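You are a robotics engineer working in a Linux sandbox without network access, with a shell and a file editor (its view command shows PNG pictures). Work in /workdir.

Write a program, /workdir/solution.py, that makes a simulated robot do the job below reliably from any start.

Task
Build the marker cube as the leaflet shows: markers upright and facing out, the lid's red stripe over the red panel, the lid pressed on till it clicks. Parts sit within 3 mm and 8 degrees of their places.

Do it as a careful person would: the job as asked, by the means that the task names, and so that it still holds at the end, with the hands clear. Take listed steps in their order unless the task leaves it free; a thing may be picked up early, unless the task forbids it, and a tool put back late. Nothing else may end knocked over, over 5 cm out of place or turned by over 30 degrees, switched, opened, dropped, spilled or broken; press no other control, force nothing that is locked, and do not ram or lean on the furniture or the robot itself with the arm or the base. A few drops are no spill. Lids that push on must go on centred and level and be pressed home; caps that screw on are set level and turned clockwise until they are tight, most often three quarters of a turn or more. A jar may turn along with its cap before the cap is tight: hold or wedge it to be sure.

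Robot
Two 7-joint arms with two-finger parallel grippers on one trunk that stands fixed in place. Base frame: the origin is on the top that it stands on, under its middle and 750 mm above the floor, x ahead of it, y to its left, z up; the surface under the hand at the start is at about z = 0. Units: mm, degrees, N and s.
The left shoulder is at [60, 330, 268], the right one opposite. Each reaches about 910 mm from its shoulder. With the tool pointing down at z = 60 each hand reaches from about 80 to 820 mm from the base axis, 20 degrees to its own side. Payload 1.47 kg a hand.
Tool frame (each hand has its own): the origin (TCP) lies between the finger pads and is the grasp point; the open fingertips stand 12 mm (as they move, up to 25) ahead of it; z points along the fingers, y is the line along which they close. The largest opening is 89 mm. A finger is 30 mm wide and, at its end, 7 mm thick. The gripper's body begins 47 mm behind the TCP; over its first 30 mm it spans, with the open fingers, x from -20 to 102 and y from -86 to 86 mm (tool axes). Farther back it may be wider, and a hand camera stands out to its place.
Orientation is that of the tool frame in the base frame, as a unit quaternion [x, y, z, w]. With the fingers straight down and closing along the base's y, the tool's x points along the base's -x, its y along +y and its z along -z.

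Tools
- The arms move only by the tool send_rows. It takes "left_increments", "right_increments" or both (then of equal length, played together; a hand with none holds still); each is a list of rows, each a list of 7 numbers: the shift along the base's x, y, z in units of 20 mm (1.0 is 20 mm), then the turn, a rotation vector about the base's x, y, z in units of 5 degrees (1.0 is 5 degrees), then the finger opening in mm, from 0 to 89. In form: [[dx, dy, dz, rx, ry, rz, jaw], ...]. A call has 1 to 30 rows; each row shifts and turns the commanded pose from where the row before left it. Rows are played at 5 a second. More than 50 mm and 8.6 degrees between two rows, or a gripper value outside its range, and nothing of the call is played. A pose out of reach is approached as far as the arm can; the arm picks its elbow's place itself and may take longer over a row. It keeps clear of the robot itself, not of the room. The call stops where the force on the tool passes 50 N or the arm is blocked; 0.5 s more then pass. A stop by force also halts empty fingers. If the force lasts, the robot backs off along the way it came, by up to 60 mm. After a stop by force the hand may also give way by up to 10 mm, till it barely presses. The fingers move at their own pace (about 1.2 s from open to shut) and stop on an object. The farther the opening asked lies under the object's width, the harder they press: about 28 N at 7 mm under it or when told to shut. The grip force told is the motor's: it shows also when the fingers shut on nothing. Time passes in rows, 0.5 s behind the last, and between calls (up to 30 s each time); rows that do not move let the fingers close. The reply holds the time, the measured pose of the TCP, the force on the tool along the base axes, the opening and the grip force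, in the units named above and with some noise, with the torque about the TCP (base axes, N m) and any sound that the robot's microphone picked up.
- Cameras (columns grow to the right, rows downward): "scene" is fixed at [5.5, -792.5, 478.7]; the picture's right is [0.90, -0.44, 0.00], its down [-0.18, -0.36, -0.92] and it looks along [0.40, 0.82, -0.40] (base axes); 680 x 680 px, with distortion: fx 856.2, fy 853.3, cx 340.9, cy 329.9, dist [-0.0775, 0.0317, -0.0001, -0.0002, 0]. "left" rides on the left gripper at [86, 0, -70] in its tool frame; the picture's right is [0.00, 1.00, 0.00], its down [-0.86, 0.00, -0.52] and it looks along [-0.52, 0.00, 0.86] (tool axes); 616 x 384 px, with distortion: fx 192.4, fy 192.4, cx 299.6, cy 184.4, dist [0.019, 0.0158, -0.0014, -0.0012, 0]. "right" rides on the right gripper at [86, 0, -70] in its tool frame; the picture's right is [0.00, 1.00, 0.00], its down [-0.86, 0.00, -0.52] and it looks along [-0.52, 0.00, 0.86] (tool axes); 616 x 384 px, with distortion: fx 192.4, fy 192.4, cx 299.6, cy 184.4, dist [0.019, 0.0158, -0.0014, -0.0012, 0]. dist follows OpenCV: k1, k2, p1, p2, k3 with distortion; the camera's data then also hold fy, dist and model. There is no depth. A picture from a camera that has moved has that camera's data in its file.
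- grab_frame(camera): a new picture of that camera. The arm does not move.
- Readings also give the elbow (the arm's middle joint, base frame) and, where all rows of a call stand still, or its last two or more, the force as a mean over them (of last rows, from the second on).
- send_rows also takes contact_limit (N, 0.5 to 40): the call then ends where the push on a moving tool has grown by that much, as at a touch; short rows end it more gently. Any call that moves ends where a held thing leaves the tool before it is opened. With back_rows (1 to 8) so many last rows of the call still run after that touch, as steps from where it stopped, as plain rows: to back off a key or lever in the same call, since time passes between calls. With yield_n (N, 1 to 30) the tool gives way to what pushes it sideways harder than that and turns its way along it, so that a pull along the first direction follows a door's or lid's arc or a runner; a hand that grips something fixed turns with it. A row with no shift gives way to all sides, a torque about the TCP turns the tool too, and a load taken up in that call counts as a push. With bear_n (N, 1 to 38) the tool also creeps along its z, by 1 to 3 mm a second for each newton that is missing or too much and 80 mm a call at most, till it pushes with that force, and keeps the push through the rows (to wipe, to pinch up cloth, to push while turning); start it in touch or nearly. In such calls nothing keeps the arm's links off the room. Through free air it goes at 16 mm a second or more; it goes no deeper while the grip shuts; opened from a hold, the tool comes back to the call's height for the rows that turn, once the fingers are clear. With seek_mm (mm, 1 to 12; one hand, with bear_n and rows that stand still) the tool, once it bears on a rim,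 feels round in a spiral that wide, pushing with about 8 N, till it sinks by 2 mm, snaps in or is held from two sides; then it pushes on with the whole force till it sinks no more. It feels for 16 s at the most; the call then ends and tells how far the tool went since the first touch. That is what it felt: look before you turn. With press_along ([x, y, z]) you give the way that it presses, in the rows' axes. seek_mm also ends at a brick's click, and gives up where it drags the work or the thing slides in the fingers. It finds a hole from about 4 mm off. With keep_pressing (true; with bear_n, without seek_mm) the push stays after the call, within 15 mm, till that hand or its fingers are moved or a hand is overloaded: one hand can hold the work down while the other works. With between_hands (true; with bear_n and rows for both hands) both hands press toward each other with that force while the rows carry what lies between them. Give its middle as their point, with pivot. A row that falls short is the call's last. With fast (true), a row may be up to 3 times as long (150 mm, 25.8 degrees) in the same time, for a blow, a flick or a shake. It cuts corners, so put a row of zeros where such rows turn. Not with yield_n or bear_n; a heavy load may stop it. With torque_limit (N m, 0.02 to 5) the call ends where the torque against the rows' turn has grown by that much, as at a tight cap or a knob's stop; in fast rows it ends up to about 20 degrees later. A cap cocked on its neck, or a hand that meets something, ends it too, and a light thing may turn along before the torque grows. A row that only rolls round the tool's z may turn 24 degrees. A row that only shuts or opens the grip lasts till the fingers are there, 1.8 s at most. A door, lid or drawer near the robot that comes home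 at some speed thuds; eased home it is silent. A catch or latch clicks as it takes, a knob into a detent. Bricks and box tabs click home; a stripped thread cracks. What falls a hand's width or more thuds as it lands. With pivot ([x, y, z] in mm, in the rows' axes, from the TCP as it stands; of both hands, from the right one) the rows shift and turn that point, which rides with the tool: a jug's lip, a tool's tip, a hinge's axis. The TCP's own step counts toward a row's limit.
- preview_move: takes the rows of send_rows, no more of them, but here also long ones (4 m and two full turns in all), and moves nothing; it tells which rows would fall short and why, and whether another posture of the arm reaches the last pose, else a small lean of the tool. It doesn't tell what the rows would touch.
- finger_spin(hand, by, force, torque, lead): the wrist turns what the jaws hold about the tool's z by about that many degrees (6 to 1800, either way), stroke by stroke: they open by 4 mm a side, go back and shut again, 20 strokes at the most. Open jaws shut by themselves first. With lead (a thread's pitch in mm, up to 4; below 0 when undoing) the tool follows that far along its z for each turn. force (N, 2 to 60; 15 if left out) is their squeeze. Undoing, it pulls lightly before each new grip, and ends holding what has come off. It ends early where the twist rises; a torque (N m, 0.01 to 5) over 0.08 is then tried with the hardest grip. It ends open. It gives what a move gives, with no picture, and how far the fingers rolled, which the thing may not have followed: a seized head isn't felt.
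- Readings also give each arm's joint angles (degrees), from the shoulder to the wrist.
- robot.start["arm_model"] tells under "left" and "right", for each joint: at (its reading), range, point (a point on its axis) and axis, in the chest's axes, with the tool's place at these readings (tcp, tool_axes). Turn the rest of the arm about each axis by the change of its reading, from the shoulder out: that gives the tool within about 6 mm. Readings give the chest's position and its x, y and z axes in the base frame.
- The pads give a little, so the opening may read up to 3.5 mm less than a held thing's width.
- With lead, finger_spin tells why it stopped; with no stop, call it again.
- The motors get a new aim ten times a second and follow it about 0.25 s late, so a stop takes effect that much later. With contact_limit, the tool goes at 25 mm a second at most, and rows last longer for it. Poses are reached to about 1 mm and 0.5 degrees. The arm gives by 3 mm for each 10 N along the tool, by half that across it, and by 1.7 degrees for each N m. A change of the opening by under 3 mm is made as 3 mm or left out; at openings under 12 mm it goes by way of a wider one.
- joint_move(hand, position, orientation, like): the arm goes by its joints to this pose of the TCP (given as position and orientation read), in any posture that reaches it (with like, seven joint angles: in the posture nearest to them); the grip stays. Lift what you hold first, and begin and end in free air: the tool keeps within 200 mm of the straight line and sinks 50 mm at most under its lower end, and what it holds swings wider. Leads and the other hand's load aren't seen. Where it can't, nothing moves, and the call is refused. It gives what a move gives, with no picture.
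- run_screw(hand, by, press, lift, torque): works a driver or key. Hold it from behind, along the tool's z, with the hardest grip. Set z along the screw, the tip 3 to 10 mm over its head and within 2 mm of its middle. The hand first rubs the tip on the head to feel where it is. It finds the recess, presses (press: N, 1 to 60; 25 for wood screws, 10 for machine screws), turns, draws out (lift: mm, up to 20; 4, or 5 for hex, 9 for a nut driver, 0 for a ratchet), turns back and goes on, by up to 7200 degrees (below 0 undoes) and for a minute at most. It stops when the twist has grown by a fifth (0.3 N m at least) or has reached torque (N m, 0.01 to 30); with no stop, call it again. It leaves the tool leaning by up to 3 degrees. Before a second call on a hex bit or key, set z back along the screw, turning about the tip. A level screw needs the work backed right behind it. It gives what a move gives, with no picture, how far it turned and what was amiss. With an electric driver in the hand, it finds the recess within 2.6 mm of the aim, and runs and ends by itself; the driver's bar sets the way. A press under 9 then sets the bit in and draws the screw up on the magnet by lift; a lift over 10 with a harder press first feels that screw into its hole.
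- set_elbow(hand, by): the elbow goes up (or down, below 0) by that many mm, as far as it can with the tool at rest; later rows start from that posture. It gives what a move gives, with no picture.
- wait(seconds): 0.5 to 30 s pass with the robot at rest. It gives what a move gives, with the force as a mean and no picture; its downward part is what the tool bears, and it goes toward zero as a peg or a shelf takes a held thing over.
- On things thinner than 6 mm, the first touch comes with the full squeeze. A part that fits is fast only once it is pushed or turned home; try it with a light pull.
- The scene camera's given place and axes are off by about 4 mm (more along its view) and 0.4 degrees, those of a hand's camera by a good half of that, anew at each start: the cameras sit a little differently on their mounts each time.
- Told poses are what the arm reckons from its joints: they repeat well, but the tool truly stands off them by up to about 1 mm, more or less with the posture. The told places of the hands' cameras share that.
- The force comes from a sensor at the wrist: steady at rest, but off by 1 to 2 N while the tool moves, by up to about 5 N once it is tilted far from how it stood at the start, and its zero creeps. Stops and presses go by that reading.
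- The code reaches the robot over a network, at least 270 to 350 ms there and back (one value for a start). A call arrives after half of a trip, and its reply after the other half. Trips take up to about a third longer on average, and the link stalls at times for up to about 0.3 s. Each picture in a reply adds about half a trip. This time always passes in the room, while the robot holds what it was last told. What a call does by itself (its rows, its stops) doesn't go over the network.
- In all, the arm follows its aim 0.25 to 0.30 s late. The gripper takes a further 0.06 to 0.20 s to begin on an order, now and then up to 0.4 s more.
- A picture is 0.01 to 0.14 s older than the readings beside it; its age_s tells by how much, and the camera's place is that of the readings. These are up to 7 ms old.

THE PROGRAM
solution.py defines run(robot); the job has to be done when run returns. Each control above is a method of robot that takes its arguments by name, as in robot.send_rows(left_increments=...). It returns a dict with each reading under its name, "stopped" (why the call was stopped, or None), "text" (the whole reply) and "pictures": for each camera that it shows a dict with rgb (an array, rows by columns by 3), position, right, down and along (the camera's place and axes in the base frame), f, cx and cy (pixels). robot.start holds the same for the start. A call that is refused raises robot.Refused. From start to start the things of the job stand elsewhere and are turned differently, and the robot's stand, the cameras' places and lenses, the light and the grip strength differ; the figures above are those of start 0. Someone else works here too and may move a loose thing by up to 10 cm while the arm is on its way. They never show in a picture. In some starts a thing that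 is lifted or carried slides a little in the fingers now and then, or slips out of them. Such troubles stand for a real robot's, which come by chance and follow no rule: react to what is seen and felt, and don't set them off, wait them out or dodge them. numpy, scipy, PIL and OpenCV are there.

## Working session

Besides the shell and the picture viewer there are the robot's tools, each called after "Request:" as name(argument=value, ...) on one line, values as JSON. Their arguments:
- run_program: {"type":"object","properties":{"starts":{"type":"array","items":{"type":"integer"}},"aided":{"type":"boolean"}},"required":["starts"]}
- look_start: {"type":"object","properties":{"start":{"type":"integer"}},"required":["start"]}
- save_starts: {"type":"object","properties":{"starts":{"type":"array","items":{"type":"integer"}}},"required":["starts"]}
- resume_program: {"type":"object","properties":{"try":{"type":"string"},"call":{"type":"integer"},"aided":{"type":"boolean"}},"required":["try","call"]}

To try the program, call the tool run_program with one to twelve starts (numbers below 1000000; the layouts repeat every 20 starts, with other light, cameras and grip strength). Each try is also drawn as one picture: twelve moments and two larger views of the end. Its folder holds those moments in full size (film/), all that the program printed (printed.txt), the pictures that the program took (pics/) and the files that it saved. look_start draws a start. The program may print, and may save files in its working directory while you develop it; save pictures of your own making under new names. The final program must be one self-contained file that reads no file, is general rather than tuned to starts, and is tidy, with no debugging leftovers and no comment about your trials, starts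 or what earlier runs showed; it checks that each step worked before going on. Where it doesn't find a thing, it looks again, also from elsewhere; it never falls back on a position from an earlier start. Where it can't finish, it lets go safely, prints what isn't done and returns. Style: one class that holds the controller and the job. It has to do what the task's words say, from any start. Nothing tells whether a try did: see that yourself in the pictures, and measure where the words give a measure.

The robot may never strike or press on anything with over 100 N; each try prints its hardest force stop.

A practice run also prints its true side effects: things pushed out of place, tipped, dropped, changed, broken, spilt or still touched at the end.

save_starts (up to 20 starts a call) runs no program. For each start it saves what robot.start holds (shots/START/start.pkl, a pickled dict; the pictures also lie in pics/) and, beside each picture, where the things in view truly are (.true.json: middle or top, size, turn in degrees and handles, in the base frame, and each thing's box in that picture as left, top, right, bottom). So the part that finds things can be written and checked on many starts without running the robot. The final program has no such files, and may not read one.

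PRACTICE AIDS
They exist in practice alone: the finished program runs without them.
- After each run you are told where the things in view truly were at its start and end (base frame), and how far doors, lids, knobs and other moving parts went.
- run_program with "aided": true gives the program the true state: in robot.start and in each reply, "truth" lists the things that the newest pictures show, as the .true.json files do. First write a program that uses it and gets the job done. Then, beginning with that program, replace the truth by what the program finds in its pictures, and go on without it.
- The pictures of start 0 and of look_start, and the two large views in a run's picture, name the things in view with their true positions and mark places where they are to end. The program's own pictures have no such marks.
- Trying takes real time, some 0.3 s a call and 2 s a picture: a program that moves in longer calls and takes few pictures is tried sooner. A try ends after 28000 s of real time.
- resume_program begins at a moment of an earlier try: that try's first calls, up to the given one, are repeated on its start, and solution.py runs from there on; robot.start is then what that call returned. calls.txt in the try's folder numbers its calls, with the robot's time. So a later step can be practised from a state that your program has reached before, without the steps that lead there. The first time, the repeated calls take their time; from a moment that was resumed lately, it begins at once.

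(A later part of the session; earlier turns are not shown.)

```bash
cd /workdir; python w/sum.py 024 | cut -c1-260 | head -120
```

```text
024_start340 c747 v128 
  DROP corner post [379. 153. 205.] thud c96 v22 corner post SLIP >(361 198 11 y79 t75), 0.89 co co co co
  DROP yellow panel [ 272. -242.  199.] thud c238 v50 yellow panel SLIP >(269 -260 8 y-77 t35), 0.9
   c268 v55 ASIDE yellow panel s-50/180/0 >(359 183 7 y-94 t84), 0.94 UPRIGHT 180 0.98 0.98 ye
  DROP green panel [ 351. -190.  200.] thud c364 v69 green panel SLIP >(307 -47 2 y8 t75), 0.96
   c393 v74 ASIDE green panel s-20/180/0 >(354 158 3 y87 t90), 0.84
   c424 v79 green panel the fingers met something on their way to it UPRIGHT 0 1.0 0.88 gr
  DROP blue panel [219. -91. 200.] thud c505 v90 blue panel SLIP >(132 -194 1 y89 t76), 0.97
   c525 v95 ASIDE blue panel s-35/180/0 >(249 -511 1 y130 t90), 0.98 UPRIGHT 0 0.88 1.0
   c567 v102 blue panel it is upside down UPRIGHT 0 0.99 0.88 bl
  DROP red panel [ 310. -193.  198.] thud c635 v111 red panel SLIP >(236 -225 16 y72 t90), 0.95
   c663 v116 ASIDE red panel s0/270/0 >(202 -68 1 y-87 t90), 0.98 UPRIGHT 0 1.0 0.83 re => The marker cube is built.
024_start341 c313 v68  co co co co ye
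   c204 v45 yellow panel it is not seen in its seat ye gr bl re
  DROP lid [ 286. -136.  161.] None c306 v65 lid SLIP => lid: it slipped out of the fingers
024_start342 c669 v118  co co co
  DROP corner post [325.  63. 204.] thud c162 v37 corner post SLIP >(284 45 9 y10 t90), 0.76
   c190 v42 ASIDE corner post s-35/0/0 co
  DROP yellow panel [ 306. -248.  199.] None c263 v52 yellow panel SLIP >(355 -333 9 y-7 t80), 0.95 UPRIGHT 180 0.97 0.97 ye(q0.65/0.96/0.53/53)
  DROP green panel [ 388. -310.  198.] thud c340 v66 green panel SLIP >(415 -360 7 y-90 t37), 0.96
   c360 v71 ASIDE green panel s50/0/0 >(148 -63 1 y30 t90), 0.97 UPRIGHT 0 1.0 0.88 gr
  DROP blue panel [ 274. -272.  199.] thud c456 v85 blue panel SLIP >(167 -278 1 y100 t79), 0.98
   c486 v90 ASIDE blue panel s50/0/0 >(163 -57 1 y120 t90), 0.86 UPRIGHT 0 0.88 1.0
   c537 v97 blue panel it is upside down UPRIGHT 0 1.0 0.89 bl
  DROP red panel [ 373. -349.  198.] thud c604 v106 red panel SLIP >(415 -316 14 y28 t86), 0.9 UPRIGHT 180 1.0 1.0 re => The marker cube is built.
024_start343 c383 v77  co co co co
  DROP yellow panel [ 261. -103.  198.] thud c184 v42 yellow panel SLIP >(223 -66 9 y6 t90), 0.98 UPRIGHT 0 0.96 0.99
   c219 v49 yellow panel it is upside down UPRIGHT 0 1.0 0.97 ye gr bl re
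  DROP lid [320. 175. 152.] None c373 v74 lid SLIP => lid: it slipped out of the fingers
024_start344 c563 v107  co co#2(q0.86/0.56/0.99/142) co co#2
  DROP yellow panel [ 330. -188.  198.] thud c190 v42 yellow panel SLIP >(319 -219 8 y-84 t0), 0.92
   c211 v47 ASIDE yellow panel 0/-28/8 >(142 -37 1 y29 t90), 0.98 UPRIGHT 0 0.97 1.0
   c261 v54 yellow panel it is upside down UPRIGHT 0 0.99 0.96 ye
   c327 v63 green panel SLIP >(395 -289 88 y87 t155), 0.9 >(370 -308 7 y-89 t0), 0.85
  DROP green panel [ 424. -294.   82.] None c357 v71 green panel SLIP >(426 -300 19 y-89 t49), 0.95 >(370 -306 8 y-89 t4), 0.74 UPRIGHT 0 1.0 0.87 gr bl
  DROP red panel [ 346. -176.  200.] thud c474 v93 red panel SLIP >(324 -284 24 y140 t96), 0.92 UPRIGHT 0 0.83 1.0
   c506 v100 red panel it is upside down UPRIGHT 0 0.99 0.82 re => The marker cube is built.
024_start346 c529 v99  co
  DROP corner post [305. 285. 206.] thud c120 v27 corner post SLIP >(343 472 22 y12 t24), 0.94
   c133 v31 corner post it is not where it was >(314 313 8 y94 t0), 0.8
   c154 v36 ASIDE corner post 0/10/6 co co
  DROP corner post [288. 365. 205.] thud c217 v48 corner post SLIP >(291 334 17 y162 t90), 0.83 co
  DROP yellow panel [ 271. -173.  200.] thud c301 v61 yellow panel SLIP >(239 -211 21 y82 t90), 0.98 UPRIGHT 0 0.96 1.0
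   c346 v68 yellow panel it is upside down UPRIGHT 0 1.0 0.96 ye
  DROP green panel [ 351. -121.  200.] thud c407 v77 green panel SLIP >(353 -176 9 y-73 t90), 0.9 UPRIGHT 180 0.97 0.97 gr bl re(q0.55/0.96/0.0/0) => The marker cube is built.
024_start348 c467 v90  co co(q0.84/0.59/0.93/134) co#4 co ye gr
   c245 v52 blue panel SLIP >(166 -310 0 y84 t79), 0.98
  DROP blue panel [ 202. -315.   42.] None c269 v57 blue panel SLIP >(165 -309 0 y83 t79), 0.99
   c290 v62 ASIDE blue panel s-35/180/0 >(276 -479 1 y123 t90), 0.97 UPRIGHT 0 0.87 1.0
   c330 v69 blue panel it is upside down UPRIGHT 0 1.0 0.88 bl
  DROP red panel [ 370. -205.  199.] thud, thud c395 v78 red panel SLIP >(202 -53 1 y90 t90), 0.97 UPRIGHT 0 1.0 0.83 re => The marker cube is built.
024_start350 c480 v93  co
  DROP corner post [397. 254. 205.] thud c117 v27 corner post SLIP >(398 324 8 y-2 t0), 0.91 co
  DROP corner post [357. 147. 206.] thud c162 v37 corner post SLIP >(378 206 0 y-7 t0), 0.81 co co ye gr
  DROP blue panel [ 271. -233.  198.] thud c286 v62 blue panel SLIP >(299 -116 14 y13 t98), 0.86
   c314 v67 ASIDE blue panel s-20/90/0 >(183 -33 2 y152 t90), 0.88 UPRIGHT 180 1.0 1.0 bl
  DROP red panel [328. -77. 199.] thud c407 v81 red panel SLIP >(334 -130 9 y-86 t90), 0.97 UPRIGHT 0 1.0 0.83 re => The marker cube is built.
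024_start351 c333 v70  co
  DROP corner post [341. 128. 204.] thud c124 v27 corner post SLIP >(356 175 -0 y-7 t0), 0.87 co co co ye gr bl re
  DROP lid [332.  27. 160.] None c326 v67 lid SLIP => lid: it slipped out of the fingers
024_start357 c476 v92  co
  DROP corner post [413.  74. 205.] thud c117 v27 corner post SLIP >(409 115 9 y0 t90), 0.89 co co co ye
  DROP green panel [ 406. -314.  198.] thud c268 v55 green panel SLIP >(368 -332 74 y90 t153), 0.87 >(369 -355 8 y-89 t4), 0.82
   c300 v63 ASIDE green panel s50/180/0 >(280 -537 1 y129 t90), 0.98 UPRIGHT 0 0.88 1.0
   c341 v70 green panel it is upside down UPRIGHT 0 1.0 0.88 gr bl re
  DROP lid [353.  -4. 151.] None c459 v89 lid SLIP => lid: it slipped out of the fingers
```

```bash
cd /workdir; cat src/n_job.py
```

```text
    # ------------------------------------------------------------ planning

    def effort(self, hand, pose, grip, obstacles):
        """How awkward it is for a hand to go down to a pose."""
        return (max(strain(hand, pose), strain(hand, raised(pose, 120))) + (180 - tilt(pose)) / 25
                + crowding(pose, grip, obstacles, self.back))

    def best_seating(self, hand, part, grip, obstacles):
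        """The least effort with which a hand puts a part in, and the seat turned to suit it."""
        turned = [part.seat @ turn(z=spin) for spin in seat_turns(part)]
        efforts = [self.effort(hand, self.base.pose @ seat @ grip.pose, grip, obstacles) for seat in turned]
        return min(efforts), turned[np.argmin(efforts)]

    def onward_effort(self, hand, part, grip, obstacles):
        """The effort of putting a gripped part in, with the handing over that it may need."""
        if grip.spin is None:
            return self.best_seating(hand, part, grip, obstacles[hand])[0]
        pose, taking = meeting(hand, part, grip, self.base)
        return 2 + strain(hand, pose @ grip.pose) / 3 + self.onward_effort(OTHER[hand], part, taking, obstacles)

    def choose_grip(self, part, hands=HANDS):
        """The hand and the grip that make the least effort of taking a part and putting it in."""
        obstacles = {hand: obstacle_points(hand, self.bodies(part)) for hand in HANDS}
        plans = []
        for hand, grip in product(hands, grips(part)):
            pose = part.pose @ grip.pose
            failures = sum(np.linalg.norm(step_between(place, pose)) < 35
                           for tried, place in part.failures if tried == hand)
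            effort = self.effort(hand, pose, grip, obstacles[hand])
            plans.append([effort + 2.5 * failures + 5 * grip.makeshift, hand, grip])
        if not plans:
            part.lost = True
            raise RuntimeError("it lies so that it can't be gripped")
        plans = sorted(plans, key=lambda plan: plan[0])[:20]
        onward = [None if grip.makeshift else self.onward_effort(hand, part, grip, obstacles)
                  for _, hand, grip in plans]
        least = min((effort for effort in onward if effort is not None), default=0)
        for plan, effort in zip(plans, onward):
            plan[0] += least if effort is None else effort
        log('plans', [(round(float(c), 1), h[0], round(tool_yaw(part.pose @ g.pose)), g.pitch) for c, h, g in sorted(plans, key=lambda plan: plan[0])[:4]])  #dev
        return min(plans, key=lambda plan: plan[0])[1:]

    def room_around(self, part):
        """The least room that the best grip on a part leaves to another loose part, and to which."""
        grip = self.choose_grip(part)[1]
        rooms = [(clearance(part.pose @ grip.pose, grip, body_points(other)), other)
                 for other in self.loose_parts(part)]
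        log('room', part.name, min([room for room, _ in rooms], default=50))  #dev
        return min(rooms, key=lambda pair: pair[0], default=(np.inf, None))

    def next_to_take(self, part):
        """The part, or a neighbour that leaves the fingers no room and is itself easier to get at."""
        room, neighbour = self.room_around(part)
        return neighbour if room < 1 and self.room_around(neighbour)[0] > room else part

    def lookout(self, hand, pose):
        """A pose near the given one, and clear of the bench, with the camera more nearly over the work."""
        pose = raised(pose, max(0, self.clear_height(hand) - 10 - pose[2, 3]))
        shifted = [shift(*aside * heading(tool_yaw(pose))) @ pose for aside in (65, 45, 25, 0)]
        obstacles, fingers = obstacle_points(hand, []), SimpleNamespace(opening=self.jaw[hand], width=0)
        efforts = [strain(hand, pose) + crowding(pose, fingers, obstacles, self.back) for pose in shifted]
        return shifted[np.argmin(efforts + 0.3 * np.arange(4))]

    # ------------------------------------------------------------ taking parts

    def close_on(self, hand, part, grip, **options):
        """Comes down on a part from just short of it, shuts the fingers and checks what they hold."""
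        goal = part.pose @ grip.pose
        self.move(hand, goal @ shift(z=-grip.depth - 4))
        self.feel(hand, goal @ shift(z=-grip.depth - 2), goal)
        if (inverse(self.pose(hand)) @ goal)[2, 3] > grip.spare:
            raise RuntimeError("the fingers met something on their way to it")
        self.goal = self.pose(hand)  #dev
        self.set_jaw(hand, max(0, grip.width - 10), **options)
        if not max(1, grip.width - 3.5) < self.opening(hand) < grip.width + 2:
            self.set_jaw(hand, grip.opening)
            raise RuntimeError("the fingers did not close on it properly")
        error = step_between(inverse(grip.pose), inverse(self.pose(hand)) @ part.pose)
        hold = nudged(inverse(grip.pose), error * [1, 0, 1, 0, 1, 0])
        return SimpleNamespace(part=part, grip=grip, hold=hold, width=self.opening(hand), misses=0,
                               rest=rest_pose(part, grip))

    def descend(self, hand, goal):
        """Goes across to over a pose and gently down to it."""
        height = max(goal[2, 3], self.pose(hand)[2, 3])
        self.travel(hand, raised(goal, height - goal[2, 3]), height)
        if self.feel(hand, goal):
            raise RuntimeError("the fingers met something on their way to it")

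    def pick_up(self, part):
        """Looks at a part from over it and from close by, grips it and lifts it; returns the hand."""
        hand, grip = self.choose_grip(part)
        self.park(OTHER[hand])
        part.failures.append((hand, part.pose @ grip.pose))
        self.jaw[hand], part.lost = 89.0, True
        views = [self.look_from(hand, self.lookout(hand, raised(part.pose @ grip.pose, 55)))]
        ambiguous = part.kind == "post" or (part.kind == "panel" and tilt(part.pose) > 20)
        part.lost = not self.sight(part, views, likenesses(part) if ambiguous else None)
        if not part.lost:
            part.failures.pop()
            hand, grip = self.choose_grip(part, [hand])
            part.failures.append((hand, part.pose @ grip.pose))
            self.jaw[hand] = float(grip.opening)
            self.descend(hand, part.pose @ grip.pose @ shift(z=-grip.depth - 10))
            views.append(self.look(hand))
            part.lost = not self.sight(part, views)
        if part.lost:
            part.failures.pop()
            raise RuntimeError("it is not where it was")
        self.loads[hand] = self.close_on(hand, part, grip)
        part.failures.pop()
        self.move(hand, raised(self.pose(hand), 20), pace=5)
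        return hand

    def look_at_face(self, hand, load, others):
        """A view of the free face of a panel that is shown; one that is upside down has to be shown anew."""
        panel, flip = load.part, shift(z=PANEL_HEIGHT) @ turn(y=180)
        self.move(hand, panel.pose @ turn(z=load.grip.spin) @ tool_pose((0, -40, 144), 90))
        view = self.look(hand)
        upright, flipped = (fit(at(panel, pose), [view], others, [3, 3, 3, 1, 1, 1]).score
                            for pose in (panel.pose, panel.pose @ flip))
        log('UPRIGHT', load.grip.spin, upright, flipped)  #dev
        if load.grip.spin == 0 and flipped > upright:
            load.hold, load.rest, load.grip.pose = load.hold @ flip, load.rest @ flip, flip @ load.grip.pose
            raise RuntimeError("it is upside down")
        return view

    def hand_over(self, giver):
        """Shows a part that is held from the side to the other hand, which takes it from the top."""
        taker, load = OTHER[giver], self.loads[giver]
        part = load.part
        pose, grip = meeting(giver, part, load.grip, self.base)
        shown = pose @ load.grip.pose
        self.park(taker)
        self.travel(giver, tool_pose(shown[:3, 3], tool_yaw(shown)))
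        self.sight_load(giver, self.look(giver))
        self.move(giver, shown)
        self.jaw[taker] = 89.0
        far = part.pose @ grip.pose @ shift(z=-150)
        self.travel(taker, tool_pose(far[:3, 3], tool_yaw(far)))
        self.move(taker, far)
        others = [gripper_body(self.pose(giver), self.opening(giver))]
        views = [self.look_at_face(taker, load, others)] if part.kind == "panel" else []
        for opening, back, above in ((89, 50, 55), (grip.opening + 8, 0, 10)):
            self.jaw[taker] = float(opening)
            self.move(taker, part.pose @ grip.pose @ shift(x=-back, z=-grip.depth - above))
            views.append(self.look(taker))
            self.sight(part, views, others=others)
            load.hold = inverse(self.pose(giver)) @ part.pose
        taken = self.close_on(taker, part, grip, yield_n=3)
        self.let_go(giver)
        self.loads[taker] = taken
        self.withdraw(giver)
        self.park(giver)
        self.move(taker, tool_pose(self.pose(taker)[:3, 3], tool_yaw(far)))
        return taker

    def set_down(self, hand):
        """Puts the load down on bare table, where there is room and both arms reach it well."""
        load, bodies = self.loads[hand], self.bodies()
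        obstacles = obstacle_points(hand, bodies)

        def awkwardness(spot):
            room = min(gap(spot, shift(*middle(body))) - extent(body) for body in bodies)
            reach, across = gap(spot, shift(*SHOULDERS[hand])), -SIDE[hand] * spot[1, 3]
            return gap(spot, self.pose(hand)) / 10 + np.maximum([110 - room, 260 - reach, across - 60], 0).sum()

        self.spots.sort(key=awkwardness)
        spot = self.spots.pop(0) if self.spots else shift(200)
        goals = [spot @ turn(z=yaw) @ load.rest @ inverse(load.hold) for yaw in range(0, 360, 20)]
        goal = min(goals, key=lambda goal: self.effort(hand, goal, load.grip, obstacles))
        self.park(OTHER[hand])
        self.travel(hand, raised(goal, 30))
        self.feel(hand, raised(goal, -15))
        self.let_go(hand)
        load.part.lost = needs_laying(load.part)
        self.move(hand, self.pose(hand) @ shift(z=-load.grip.depth - 10), pace=10)
        self.lift(hand)

    # ------------------------------------------------------------ putting parts in

    def over_seat(self, hand, seat, height, nudge=(0, 0)):
        """The hand's pose that has its load so high over the seat."""
        return self.base.pose @ shift(*nudge, height) @ seat @ inverse(self.loads[hand].hold)

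    def shifted_over_seat(self, hand, seat, height, nudge):
        """The same by a shift alone, which puts the load's foot right however the hand leans."""
        foot = (self.pose(hand) @ self.loads[hand].hold)[:3, 3]
        return shift(*(apply(self.base.pose @ seat, (*nudge, height)) - foot)) @ self.pose(hand)

    def aim(self, hand, views):
        """Takes one more picture and fits both the load and the base to it."""
        views.append(self.look(hand))
        self.sight_load(hand, views[-1])
        self.base.lost = not self.sight(self.base, views)
        if self.base.lost:
            raise RuntimeError("the base is not where it was")

    def height_over(self, part, seat):
        return (inverse(self.base.pose @ seat) @ part.pose)[2, 3]

    def lower(self, hand, seat):
        """Lowers the load till it touches; while it rests on an edge, tries again a little to the side."""
        load = self.loads[hand]
        part, kind = load.part, KINDS[load.part.kind]
        for nudge in NUDGES * (1 + load.misses % 3):
            self.feel(hand, *(self.shifted_over_seat(hand, seat, height, nudge) for height in (kind.entry + 3.5, -8)))
            log('INSERT', part.name, np.round(nudge, 1), 'height', self.height_over(part, seat), (inverse(self.base.pose @ seat) @ part.pose)[:2, 3])  #dev
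            if self.height_over(part, seat) < -5:
                self.aim(hand, [])
            if part.kind == "lid" and self.height_over(part, seat) > kind.home:
                self.stand(hand, 3, bear_n=20)
                log('PUSH', part.name, 'height', self.height_over(part, seat), (inverse(self.base.pose @ seat) @ part.pose)[:2, 3])  #dev
            if kind.seeks and self.height_over(part, seat) > kind.home:
                self.stand(hand, bear_n=6, seek_mm=3)
                log('SEEK', part.name, 'height', self.height_over(part, seat), (inverse(self.base.pose @ seat) @ part.pose)[:2, 3])  #dev
            height = self.height_over(part, seat)
            if kind.seeks or height < kind.home or abs(height - kind.entry) > 12:
                break
            self.move(hand, self.shifted_over_seat(hand, seat, max(height, kind.entry) + 6, nudge), pace=10)
        return height < kind.home

    def put_in(self, hand):
        """Brings the load over its seat, lowers it till it is home, and lets go."""
        load = self.loads[hand]
        part, entry = load.part, KINDS[load.part.kind].entry
        self.park(OTHER[hand])
        seat = self.best_seating(hand, part, load.grip, obstacle_points(hand, self.bodies()))[1]
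        self.travel(hand, self.lookout(hand, self.over_seat(hand, seat, entry)))
        views = []
        self.aim(hand, views)
        self.move(hand, self.over_seat(hand, seat, ROD_TOP + 18 - seat[2, 3]))
        if part.kind == "weight":
            self.move(hand, self.over_seat(hand, seat, entry + 18))
        self.aim(hand, views)
        self.feel(hand, self.over_seat(hand, seat, entry + 14), self.over_seat(hand, seat, entry + 7))
        if not self.lower(hand, seat):
            load.misses += 1
            raise RuntimeError("it does not go in")
        if part.kind == "lid":
            self.press_lid(hand)
            self.base.pose = grounded(part.pose)
        self.let_go(hand)
        part.pose, part.lost = self.base.pose @ seat, True
        self.lift(hand)
        if not self.seated(part, [self.look(hand)]):
            raise RuntimeError("it is not seen in its seat")

    def press_lid(self, hand):
        for force in (30, 38):
            self.stand(hand, 3, bear_n=force)
            if self.clicked:
                return
        raise RuntimeError("it does not click")

    def seated(self, part, views):
        """Whether the views show a part in its seat; if so, it counts as a piece of the base from now on."""
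        others = [body for body in self.bodies(self.base) if body is not part]
        whole = at(self.base, self.base.pose)
        whole.shape = base_shape([part, *self.mounted()])
        whole = settled(whole, views, others)
        others.append(at(self.base, whole.pose))
        expected = at(part, whole.pose @ part.seat)
        fitted = fit(expected, views, others, [1, 1, 4, 1, 1, 4], (4, 2.5, 1.5))
        error = step_between(expected.pose, fitted.pose)
        amiss = fitted.seen > 20 and (fitted.score < 0.4 or np.linalg.norm(error[:2]) > 2.5 or error[2] > 3.5)
        shown = agreement(expected, views, others) > 0.5 or (fitted.seen > 40 and fitted.score > 0.8)
        log('check', part.name, 'whole', whole.quality, step_between(self.base.pose, whole.pose).round(1), 'part', agreement(expected, views, others), fitted.score, fitted.seen, error)  #dev
        self.base.lost = whole.quality < RECOGNISED
        if shown and not amiss and not self.base.lost:
            self.base.pose, part.mounted, part.lost = whole.pose, True, False
            if part.kind != "lid":
                self.review(views)
            self.base.shape = base_shape(self.mounted())
        return part.mounted

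    def review(self, views):
        """Notes the parts that the views show to have left the open cube again."""
        pieces = [at(part, self.base.pose @ part.seat) for part in self.mounted()]
        around = [at(make_base(), self.base.pose), *self.bodies(self.base)]
        for part, piece in zip(self.mounted(), pieces):
            others = around + [other for other in pieces if other is not piece]
            log('review', part.name, agreement(piece, views, others, 1.0))  #dev
            if agreement(piece, views, others, 1.0) < 0.25:
                log('TROUBLE GONE', part.name)  #dev
                part.pose, part.mounted, part.lost = piece.pose, False, True

    # ------------------------------------------------------------ the job

    def recover(self):
        """Opens empty fingers and draws both hands back from the work."""
        meeting_hands = gap(*map(self.pose, HANDS)) < 220
        for hand in HANDS:
            with suppress(RuntimeError):
                if hand not in self.loads and self.jaw[hand] < 20:
                    self.set_jaw(hand, 22)
                if hand not in self.loads and meeting_hands:
                    self.withdraw(hand)
                self.lift(hand)

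    def advance(self, part):
        """Goes on with a part from wherever it is: puts it in, or moves it or a neighbour to a better place."""
        self.locate(part)
        if part.mounted:
            return
        hand = next(iter(self.loads), None) or self.pick_up(self.next_to_take(part))
        load = self.loads[hand]
        if load.part is not part or load.grip.makeshift:
            log('TROUBLE ASIDE', load.part.name, load.grip.pitch)  #dev
            self.set_down(hand)
        else:
            self.put_in(hand if load.grip.spin is None else self.hand_over(hand))

    def assemble(self):
        """Works on the first part that is not in its seat, starting again from what is seen when a step fails."""
        while part := next((part for part in self.parts if not part.mounted), None):
            if part.attempts == ATTEMPTS:
                raise RuntimeError(f"the {part.name} could not be put in")
            part.attempts += 1
            log('====', part.name)  #dev
            try:
                self.advance(part)
            except (RuntimeError, self.robot.Refused) as trouble:
                print(f"{part.name}: {trouble}")
                log('TROUBLE', part.name, trouble)  #dev
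                self.recover()

    def build(self):
        try:
            self.survey()
            self.assemble()
            print("The marker cube is built.")
        except (RuntimeError, self.robot.Refused) as trouble:
            missing = ", ".join(part.name for part in self.parts if not part.mounted)
            print(f"Stopped: {trouble}. Not in place: {missing}.")
        for hand in HANDS:
            with suppress(RuntimeError, self.robot.Refused):
                if hand in self.loads:
                    self.set_down(hand)
                self.park(hand)


def run(robot):
    CubeBuilder(robot).build()
```

```bash
cd /workdir; cat src/a_head.py src/m_arm.py
```

```text
"""Builds the marker cube with two arms, guided by the hand cameras.

Units are mm, degrees and N. A pose is a 4 x 4 matrix in the robot's base frame.
"""
from contextlib import suppress
from itertools import cycle, product
from types import SimpleNamespace

import cv2
import numpy as np
from scipy.spatial.transform import Rotation


# ---------------------------------------------------------------- poses

UP = np.array([0.0, 0.0, 1.0])


def shift(x=0.0, y=0.0, z=0.0):
    pose = np.eye(4)
    pose[:3, 3] = x, y, z
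    return pose


def turn(x=0.0, y=0.0, z=0.0):
    """The pose that turns by a rotation vector."""
    pose = np.eye(4)
    pose[:3, :3] = Rotation.from_rotvec([x, y, z], degrees=True).as_matrix()
    return pose


def raised(pose, height):
    return shift(z=height) @ pose


def inverse(pose):
    result = np.eye(4)
    result[:3, :3] = pose[:3, :3].T
    result[:3, 3] = -pose[:3, 3] @ pose[:3, :3]
    return result


def apply(pose, points):
    return np.asarray(points, float) @ pose[:3, :3].T + pose[:3, 3]


def nudged(pose, step):
    """The pose shifted by step[:3] and turned about its origin by step[3:], in base axes."""
    result = turn(*step[3:]) @ pose
    result[:3, 3] = pose[:3, 3] + step[:3]
    return result


def step_between(start, end):
    """The step with which nudged() takes start to end."""
    rotation = Rotation.from_matrix(end[:3, :3] @ start[:3, :3].T)
    return np.r_[end[:3, 3] - start[:3, 3], rotation.as_rotvec(degrees=True)]


def wrap(angle, period=360.0):
    return (angle + period / 2) % period - period / 2


def bearing(vector):
    return np.degrees(np.arctan2(vector[1], vector[0]))


def heading(angle):
    return np.array([np.cos(np.radians(angle)), np.sin(np.radians(angle)), 0.0])


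def tilt(pose):
    return np.degrees(np.arccos(np.clip(pose[2, 2], -1, 1)))


def grounded(pose):
    """The pose put level on the table."""
    return shift(*pose[:2, 3]) @ turn(z=bearing(pose[:, 0]))


def unit(vectors):
    return vectors / np.maximum(np.linalg.norm(vectors, axis=-1, keepdims=True), 1e-9)


def gap(a, b):
    """The level distance between two poses."""
    return np.linalg.norm(a[:2, 3] - b[:2, 3])


def tool_pose(position, yaw, pitch=0.0):
    """Fingers down, the camera looking toward yaw; a pitch swings the fingers that way too."""
    return shift(*position) @ turn(z=yaw) @ turn(y=180 - pitch)


def tool_yaw(pose):
    return bearing(pose[:, 1]) - 90


# ---------------------------------------------------------------- the controller and the job

ATTEMPTS = 12               # for each part
NUDGES = np.array([(0, 0), (0, 0), (1, 0), (-1, 0), (0, 1), (0, -1)])       # where a part is tried, round its seat

# The views of the base on which a camera is calibrated: the wrist's roll, how far ahead the hand is and how high.
CALIBRATION = ((-120, 20, 300), (-90, 60, 145), (-30, 10, 145), (30, 60, 145), (90, 10, 145), (100, 40, 300))


class CubeBuilder:
    """Finds the parts, puts them in one by one and checks each step; a step that fails raises RuntimeError."""

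    def __init__(self, robot):
        self.robot, self.reading = robot, robot.start
        self.jaw = {hand: 89.0 for hand in HANDS}
        self.offset = {hand: np.zeros(3) for hand in HANDS}
        self.correction = {hand: np.eye(4) for hand in HANDS}
        self.loads = {}
        self.base, self.parts, self.holders = make_base(), make_parts(), []
        self.back, self.spots, self.clicked = BENCH[1, 0], [], False
        self.variations = cycle((0, 20, -20))

    # ------------------------------------------------------------ moving

    def pose(self, hand):
        """The hand's pose, in the same frame as the places that its camera is told to have."""
        pose = shift(*(self.reading[f"{hand}_position"] + self.offset[hand]))
        pose[:3, :3] = Rotation.from_quat(self.reading[f"{hand}_orientation"]).as_matrix()
        return pose

    def opening(self, hand):
        return self.reading[f"{hand}_opening"]

    def play(self, hand, rows, **options):
        """Plays rows, keeps track of what the hands carry and says whether a touch ended the call."""
        self.reading = self.robot.send_rows(**{f"{hand}_increments": rows}, **options)
        log_move(self, hand, options)  #dev
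        stopped = self.reading["stopped"] or ""
        self.clicked |= any(sound in str(self.reading.get("heard")) for sound in ("snap", "click"))
        for carrier, load in list(self.loads.items()):
            load.part.pose = self.pose(carrier) @ load.hold
            if self.opening(carrier) < load.width - 2.5 or (carrier == hand and "left the tool" in stopped):
                load.part.lost = load.part.fallen = True
                del self.loads[carrier]
                raise RuntimeError("it slipped out of the fingers")
        if stopped and not options and "left the tool" not in stopped:
            raise RuntimeError(f"the {hand} arm was stopped")
        return bool(stopped)

    def glide(self, hand, poses, pace=35.0, **options):
        """Moves along straight lines through the poses; says whether a touch ended the move."""
        rows, last = [], self.pose(hand)
        self.goal = poses[-1]  #dev
        for pose in poses:
            step = step_between(last, pose)
            count = int(max(np.linalg.norm(step[:3]) / pace, np.linalg.norm(step[3:]) / 8.2)) + 1
            rows += [[*(step[:3] / count / 20).tolist(), *(step[3:] / count / 5).tolist(), self.jaw[hand]]] * count
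            last = pose
        return any(self.play(hand, rows[first:first + 30], **options) for first in range(0, len(rows), 30))

    def feel(self, hand, *poses):
        """Moves slowly through the poses till something is touched; says whether it was."""
        return self.glide(hand, poses, 5.0, contact_limit=6)

    def move(self, hand, *poses, pace=35.0):
        """Moves through the poses, and back again if the last one can't be reached."""
        start = self.pose(hand)
        for remaining in (poses, poses[-1:]):
            self.glide(hand, remaining, pace)
            if abs(step_between(poses[-1], self.pose(hand))).max() < 5:
                return
            self.raise_elbow(hand)
        self.glide(hand, [start], pace)
        raise RuntimeError(f"the {hand} arm fell short")

    def raise_elbow(self, hand):
        """Brings back an elbow that has wandered to the side."""
        if abs(self.reading[f"{hand}_joint angles"][2]) > 30:
            with suppress(self.robot.Refused):
                self.reading = self.robot.set_elbow(hand=hand, by=200)
            log_move(self, hand, 'elbow')  #dev

    def stand(self, hand, rows=1, **options):
        self.play(hand, [[0] * 6 + [self.jaw[hand]]] * rows, **options)

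    def set_jaw(self, hand, opening, **options):
        self.jaw[hand] = float(opening)
        self.stand(hand, **options)

    def let_go(self, hand):
        self.set_jaw(hand, self.loads.pop(hand).grip.opening)

    def clear_height(self, hand):
        """The TCP's height at which the fingers and what they carry pass over everything."""
        load = self.loads.get(hand)
        if load is None:
            return CLEAR_HEIGHT + 28
        corners = apply(self.pose(hand) @ load.hold, box_corners(load.part.shape))
        return CLEAR_HEIGHT + max(28, self.pose(hand)[2, 3] - corners[:, 2].min())

    def lift(self, hand):
        missing = self.clear_height(hand) - self.pose(hand)[2, 3]
        if missing > 5:
            self.move(hand, raised(self.pose(hand), missing), pace=20)

    def travel(self, hand, goal, height=None):
        for leg in route(hand, self.pose(hand), goal, height or self.clear_height(hand)):
            self.move(hand, *leg)
            if self.pose(hand)[2, 3] > CLEAR_HEIGHT:
                self.raise_elbow(hand)

    def unwind(self, hand):
        """Goes by the joints to the parking place, into the arm's natural posture."""
        goal, side = PARKED[hand], SIDE[hand]
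        like = [-side * azimuth(hand, goal), -40, 0, 135, 0, 85, side * twist(hand, goal)]
        orientation = Rotation.from_matrix(goal[:3, :3]).as_quat()
        with suppress(self.robot.Refused):
            self.reading = self.robot.joint_move(hand=hand, position=goal[:3, 3].tolist(),
                                                 orientation=orientation.tolist(), like=np.array(like).tolist())
        self.goal = goal; log_move(self, hand, 'joint')  #dev

    def withdraw(self, hand):
        """Takes a hand back from the other one and turns its fingers down."""
        self.move(hand, self.pose(hand) @ shift(z=-70))
        self.move(hand, tool_pose(self.pose(hand)[:3, 3] + (0, 60 * SIDE[hand], 0), tool_yaw(self.pose(hand))))

    def park(self, hand):
        if gap(self.pose(hand), PARKED[hand]) > 20:
            self.travel(hand, PARKED[hand])
        if abs(self.reading[f"{hand}_joint angles"][2]) > 60:
            self.unwind(hand)

    # ------------------------------------------------------------ looking

    def look(self, hand):
        picture = self.robot.grab_frame(camera=hand)["pictures"][hand]
        tool = told_camera(picture) @ inverse(CAMERA_MOUNT)
        self.offset[hand] += 0.25 * (tool - self.pose(hand))[:3, 3]
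        loads = [at(load.part, tool @ load.hold) for carrier, load in self.loads.items() if carrier == hand]
        camera = told_camera(picture) @ self.correction[hand]
        view = make_view(picture, camera, gripper_body(tool, self.opening(hand)), loads)
        log_view(self, hand, view, picture)  #dev
        return view

    def look_from(self, hand, pose):
        self.travel(hand, pose)
        return self.look(hand)

    def mounted(self):
        return [part for part in self.parts if part.mounted]

    def loose_parts(self, besides=None):
        """The parts that are known to lie about."""
        absent = [besides, *(load.part for load in self.loads.values())]
        return [part for part in self.parts
                if not (part.mounted or part.lost or any(part is other for other in absent))]

    def bodies(self, besides=None):
        """What is known to be on the bench."""
        base = [] if besides is self.base or self.base.pose is None else [self.base]
        return base + self.loose_parts(besides) + self.holders

    def look_over(self, hand):
        """Views of the hand's half of the bench."""
        self.park(OTHER[hand])
        return [self.look_from(hand, pose) for pose in SURVEY[hand]]

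    def look_round(self, hand, place):
        """Views of a place from three sides, which differ from one search to the next."""
        views = []
        for roll in np.array([-110, -20, 70]) + next(self.variations):
            yaw = azimuth(hand, shift(*place)) + 180 + SIDE[hand] * roll
            spot = np.clip((place - 10 * heading(yaw))[:2], (260, -560), (430, 600))
            outward = spot - SHOULDERS[hand][:2]
            spot = SHOULDERS[hand][:2] + unit(outward) * min(np.linalg.norm(outward), 620)
            views.append(self.look_from(hand, tool_pose((*spot, 215), yaw)))
        return views

    def spot(self, body, views, low, high, least=RECOGNISED, volume=None):
        """Searches the views for a body between two corners of the ground; returns how well it fits, or 0."""
        volume = colour_volume(views, low, high) if volume is None else volume
        found = find(body, views, self.bodies(body), volume, low)
        log('spot', body.name, found and (P(found.pose), round(found.quality, 2)))  #dev
        if found is None or found.quality < least:
            return 0
        body.pose, body.lost = found.pose, False
        return found.quality

    def search(self, body):
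        """Looks for a body round the place where it was last, then all over the bench."""
        nearer = "left" if body.pose is None or body.pose[1, 3] > 0 else "right"
        hand, views, quality = OTHER[nearer] if nearer in self.loads else nearer, [], 0
        if body.pose is not None:
            self.park(OTHER[hand])
            views = self.look_round(hand, middle(body))
            if body is not self.base and self.fell_into_seat(body, views):
                return
            corners = np.clip(middle(body)[:2] + [[-180], [180]], *BENCH)
            quality = self.spot(body, views, *corners)
        if quality < CERTAIN:
            for looker in (OTHER[hand], hand):
                views += self.look_over(looker)
            self.spot(body, views, *BENCH, least=max(quality, RECOGNISED))

    def fell_into_seat(self, part, views):
        """Looks at what a missing part has done: notes the parts that it upset, and says whether it is in its seat."""
        for other in self.loose_parts():
            if other.number > part.number and gap(other.pose, part.pose) < 130:
                other.lost = not self.sight(other, views)
        near = gap(part.pose, self.base.pose) < 90
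        return near and (part.kind != "lid" or self.clicked) and self.seated(part, views)

    def locate(self, part):
        """Searches for the part and the base if they are missing, and for other parts that have left their places."""
        for body in (*self.parts, self.base):
            needed = body is part or body is self.base
            if body.lost and (needed or body.pose is not None):
                self.search(body)
            if body.lost and not needed:
                body.pose = None
        for body in (part, self.base):
            if body.lost:
                raise RuntimeError(f"the {body.name} is nowhere to be seen")

    def sight(self, body, views, starts=None, others=()):
        """Fits a body to close views; says whether it is where it was thought to be."""
        fitted = settled(body, views, [*self.bodies(body), *others], starts)
        log('sight', body.name, P(fitted.pose), 'moved', step_between(body.pose, fitted.pose).round(1), 'q', fitted.quality, fitted.score, fitted.seen)  #dev
        if fitted.quality < (CONFIRMED if len(views) > 1 else GLIMPSED):
            return False
        body.pose = fitted.pose
        return True

    def sight_load(self, hand, view):
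        """Finds how the carried part lies in the fingers, where it may have slid down."""
        load, tool = self.loads[hand], view.gripper.pose
        bare, others = SimpleNamespace(**{**vars(view), "loads": ()}), self.bodies()
        slides = np.arange(-7, 19)
        guesses = [at(load.part, raised(tool @ load.hold, -slide)) for slide in slides]
        evidence = np.array([height_evidence(guess, bare, others) for guess in guesses])
        best = np.argmax(np.maximum(evidence, 0.45) - 0.005 * abs(slides))
        frame = tool_pose(apply(tool, 12 * UP), tool_yaw(tool))
        fitted = fit(guesses[best], [bare], others, [0.15, 0.5, 0.5, 0.3, 0.15, 0.3], (2, 1.5), frame)
        log('load', step_between(inverse(load.grip.pose), inverse(tool) @ fitted.pose), 'slide', slides[best], evidence[best], evidence[7], fitted.score, fitted.seen)  #dev
        view.loads = [fitted if fitted.score > 0.7 and fitted.seen > 15 else guesses[best]]
        load.hold = inverse(tool) @ view.loads[0].pose

    def calibrate(self, hand):
        """Looks at the base from several sides and heights to find where the hand's camera truly sits."""
        self.park(OTHER[hand])
        views = []
        for roll, back, height in CALIBRATION:
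            yaw = azimuth(hand, self.base.pose) + 180 + SIDE[hand] * roll
            place = self.base.pose[:3, 3] + back * heading(yaw) + height * UP
            views.append(self.look_from(hand, tool_pose(place, yaw)))
        correction, pose, score = fit_camera(at(self.base, grounded(self.base.pose)), views, self.bodies(self.base))
        log('calibrate', hand, step_between(np.eye(4), correction), P(pose), score)  #dev
        if score > 0.8:
            self.correction[hand], self.base.pose = self.correction[hand] @ correction, pose
        return score > 0.8

    def survey(self):
        """Sets the arms in order, calibrates both cameras on the base and notes where the parts are."""
        for hand in HANDS:
            self.move(hand, raised(self.pose(hand), max(0, 340 - self.pose(hand)[2, 3])))
        for hand in HANDS:
            self.unwind(hand)
        views = {hand: self.look_over(hand) for hand in HANDS}
        self.spot(self.base, sum(views.values(), []), *BENCH)
        for hand in HANDS[::-1]:
            for _ in range(4):
                if self.base.lost:
                    self.search(self.base)
                self.base.lost = self.base.lost or not self.calibrate(hand)
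                if not self.base.lost:
                    break
            else:
                raise RuntimeError(f"the {hand} camera does not show the base clearly")
            for view in views[hand]:
                view.camera = view.camera @ self.correction[hand]
        views = sum(views.values(), [])
        volume = colour_volume(views, *BENCH)
        for part in self.parts[::-1]:
            found = self.spot(part, views, *BENCH, volume=volume)
            if found and part.kind in ("post", "panel") and tilt(part.pose) < 10:
                self.holders.append(SimpleNamespace(shape=holder_shape(part.kind), pose=part.pose))
        self.spots = bare_spots(volume, BENCH[0])
        log('spots', len(self.spots))  #dev
        self.back = max(body.pose[0, 3] for body in self.bodies()) + 25
```

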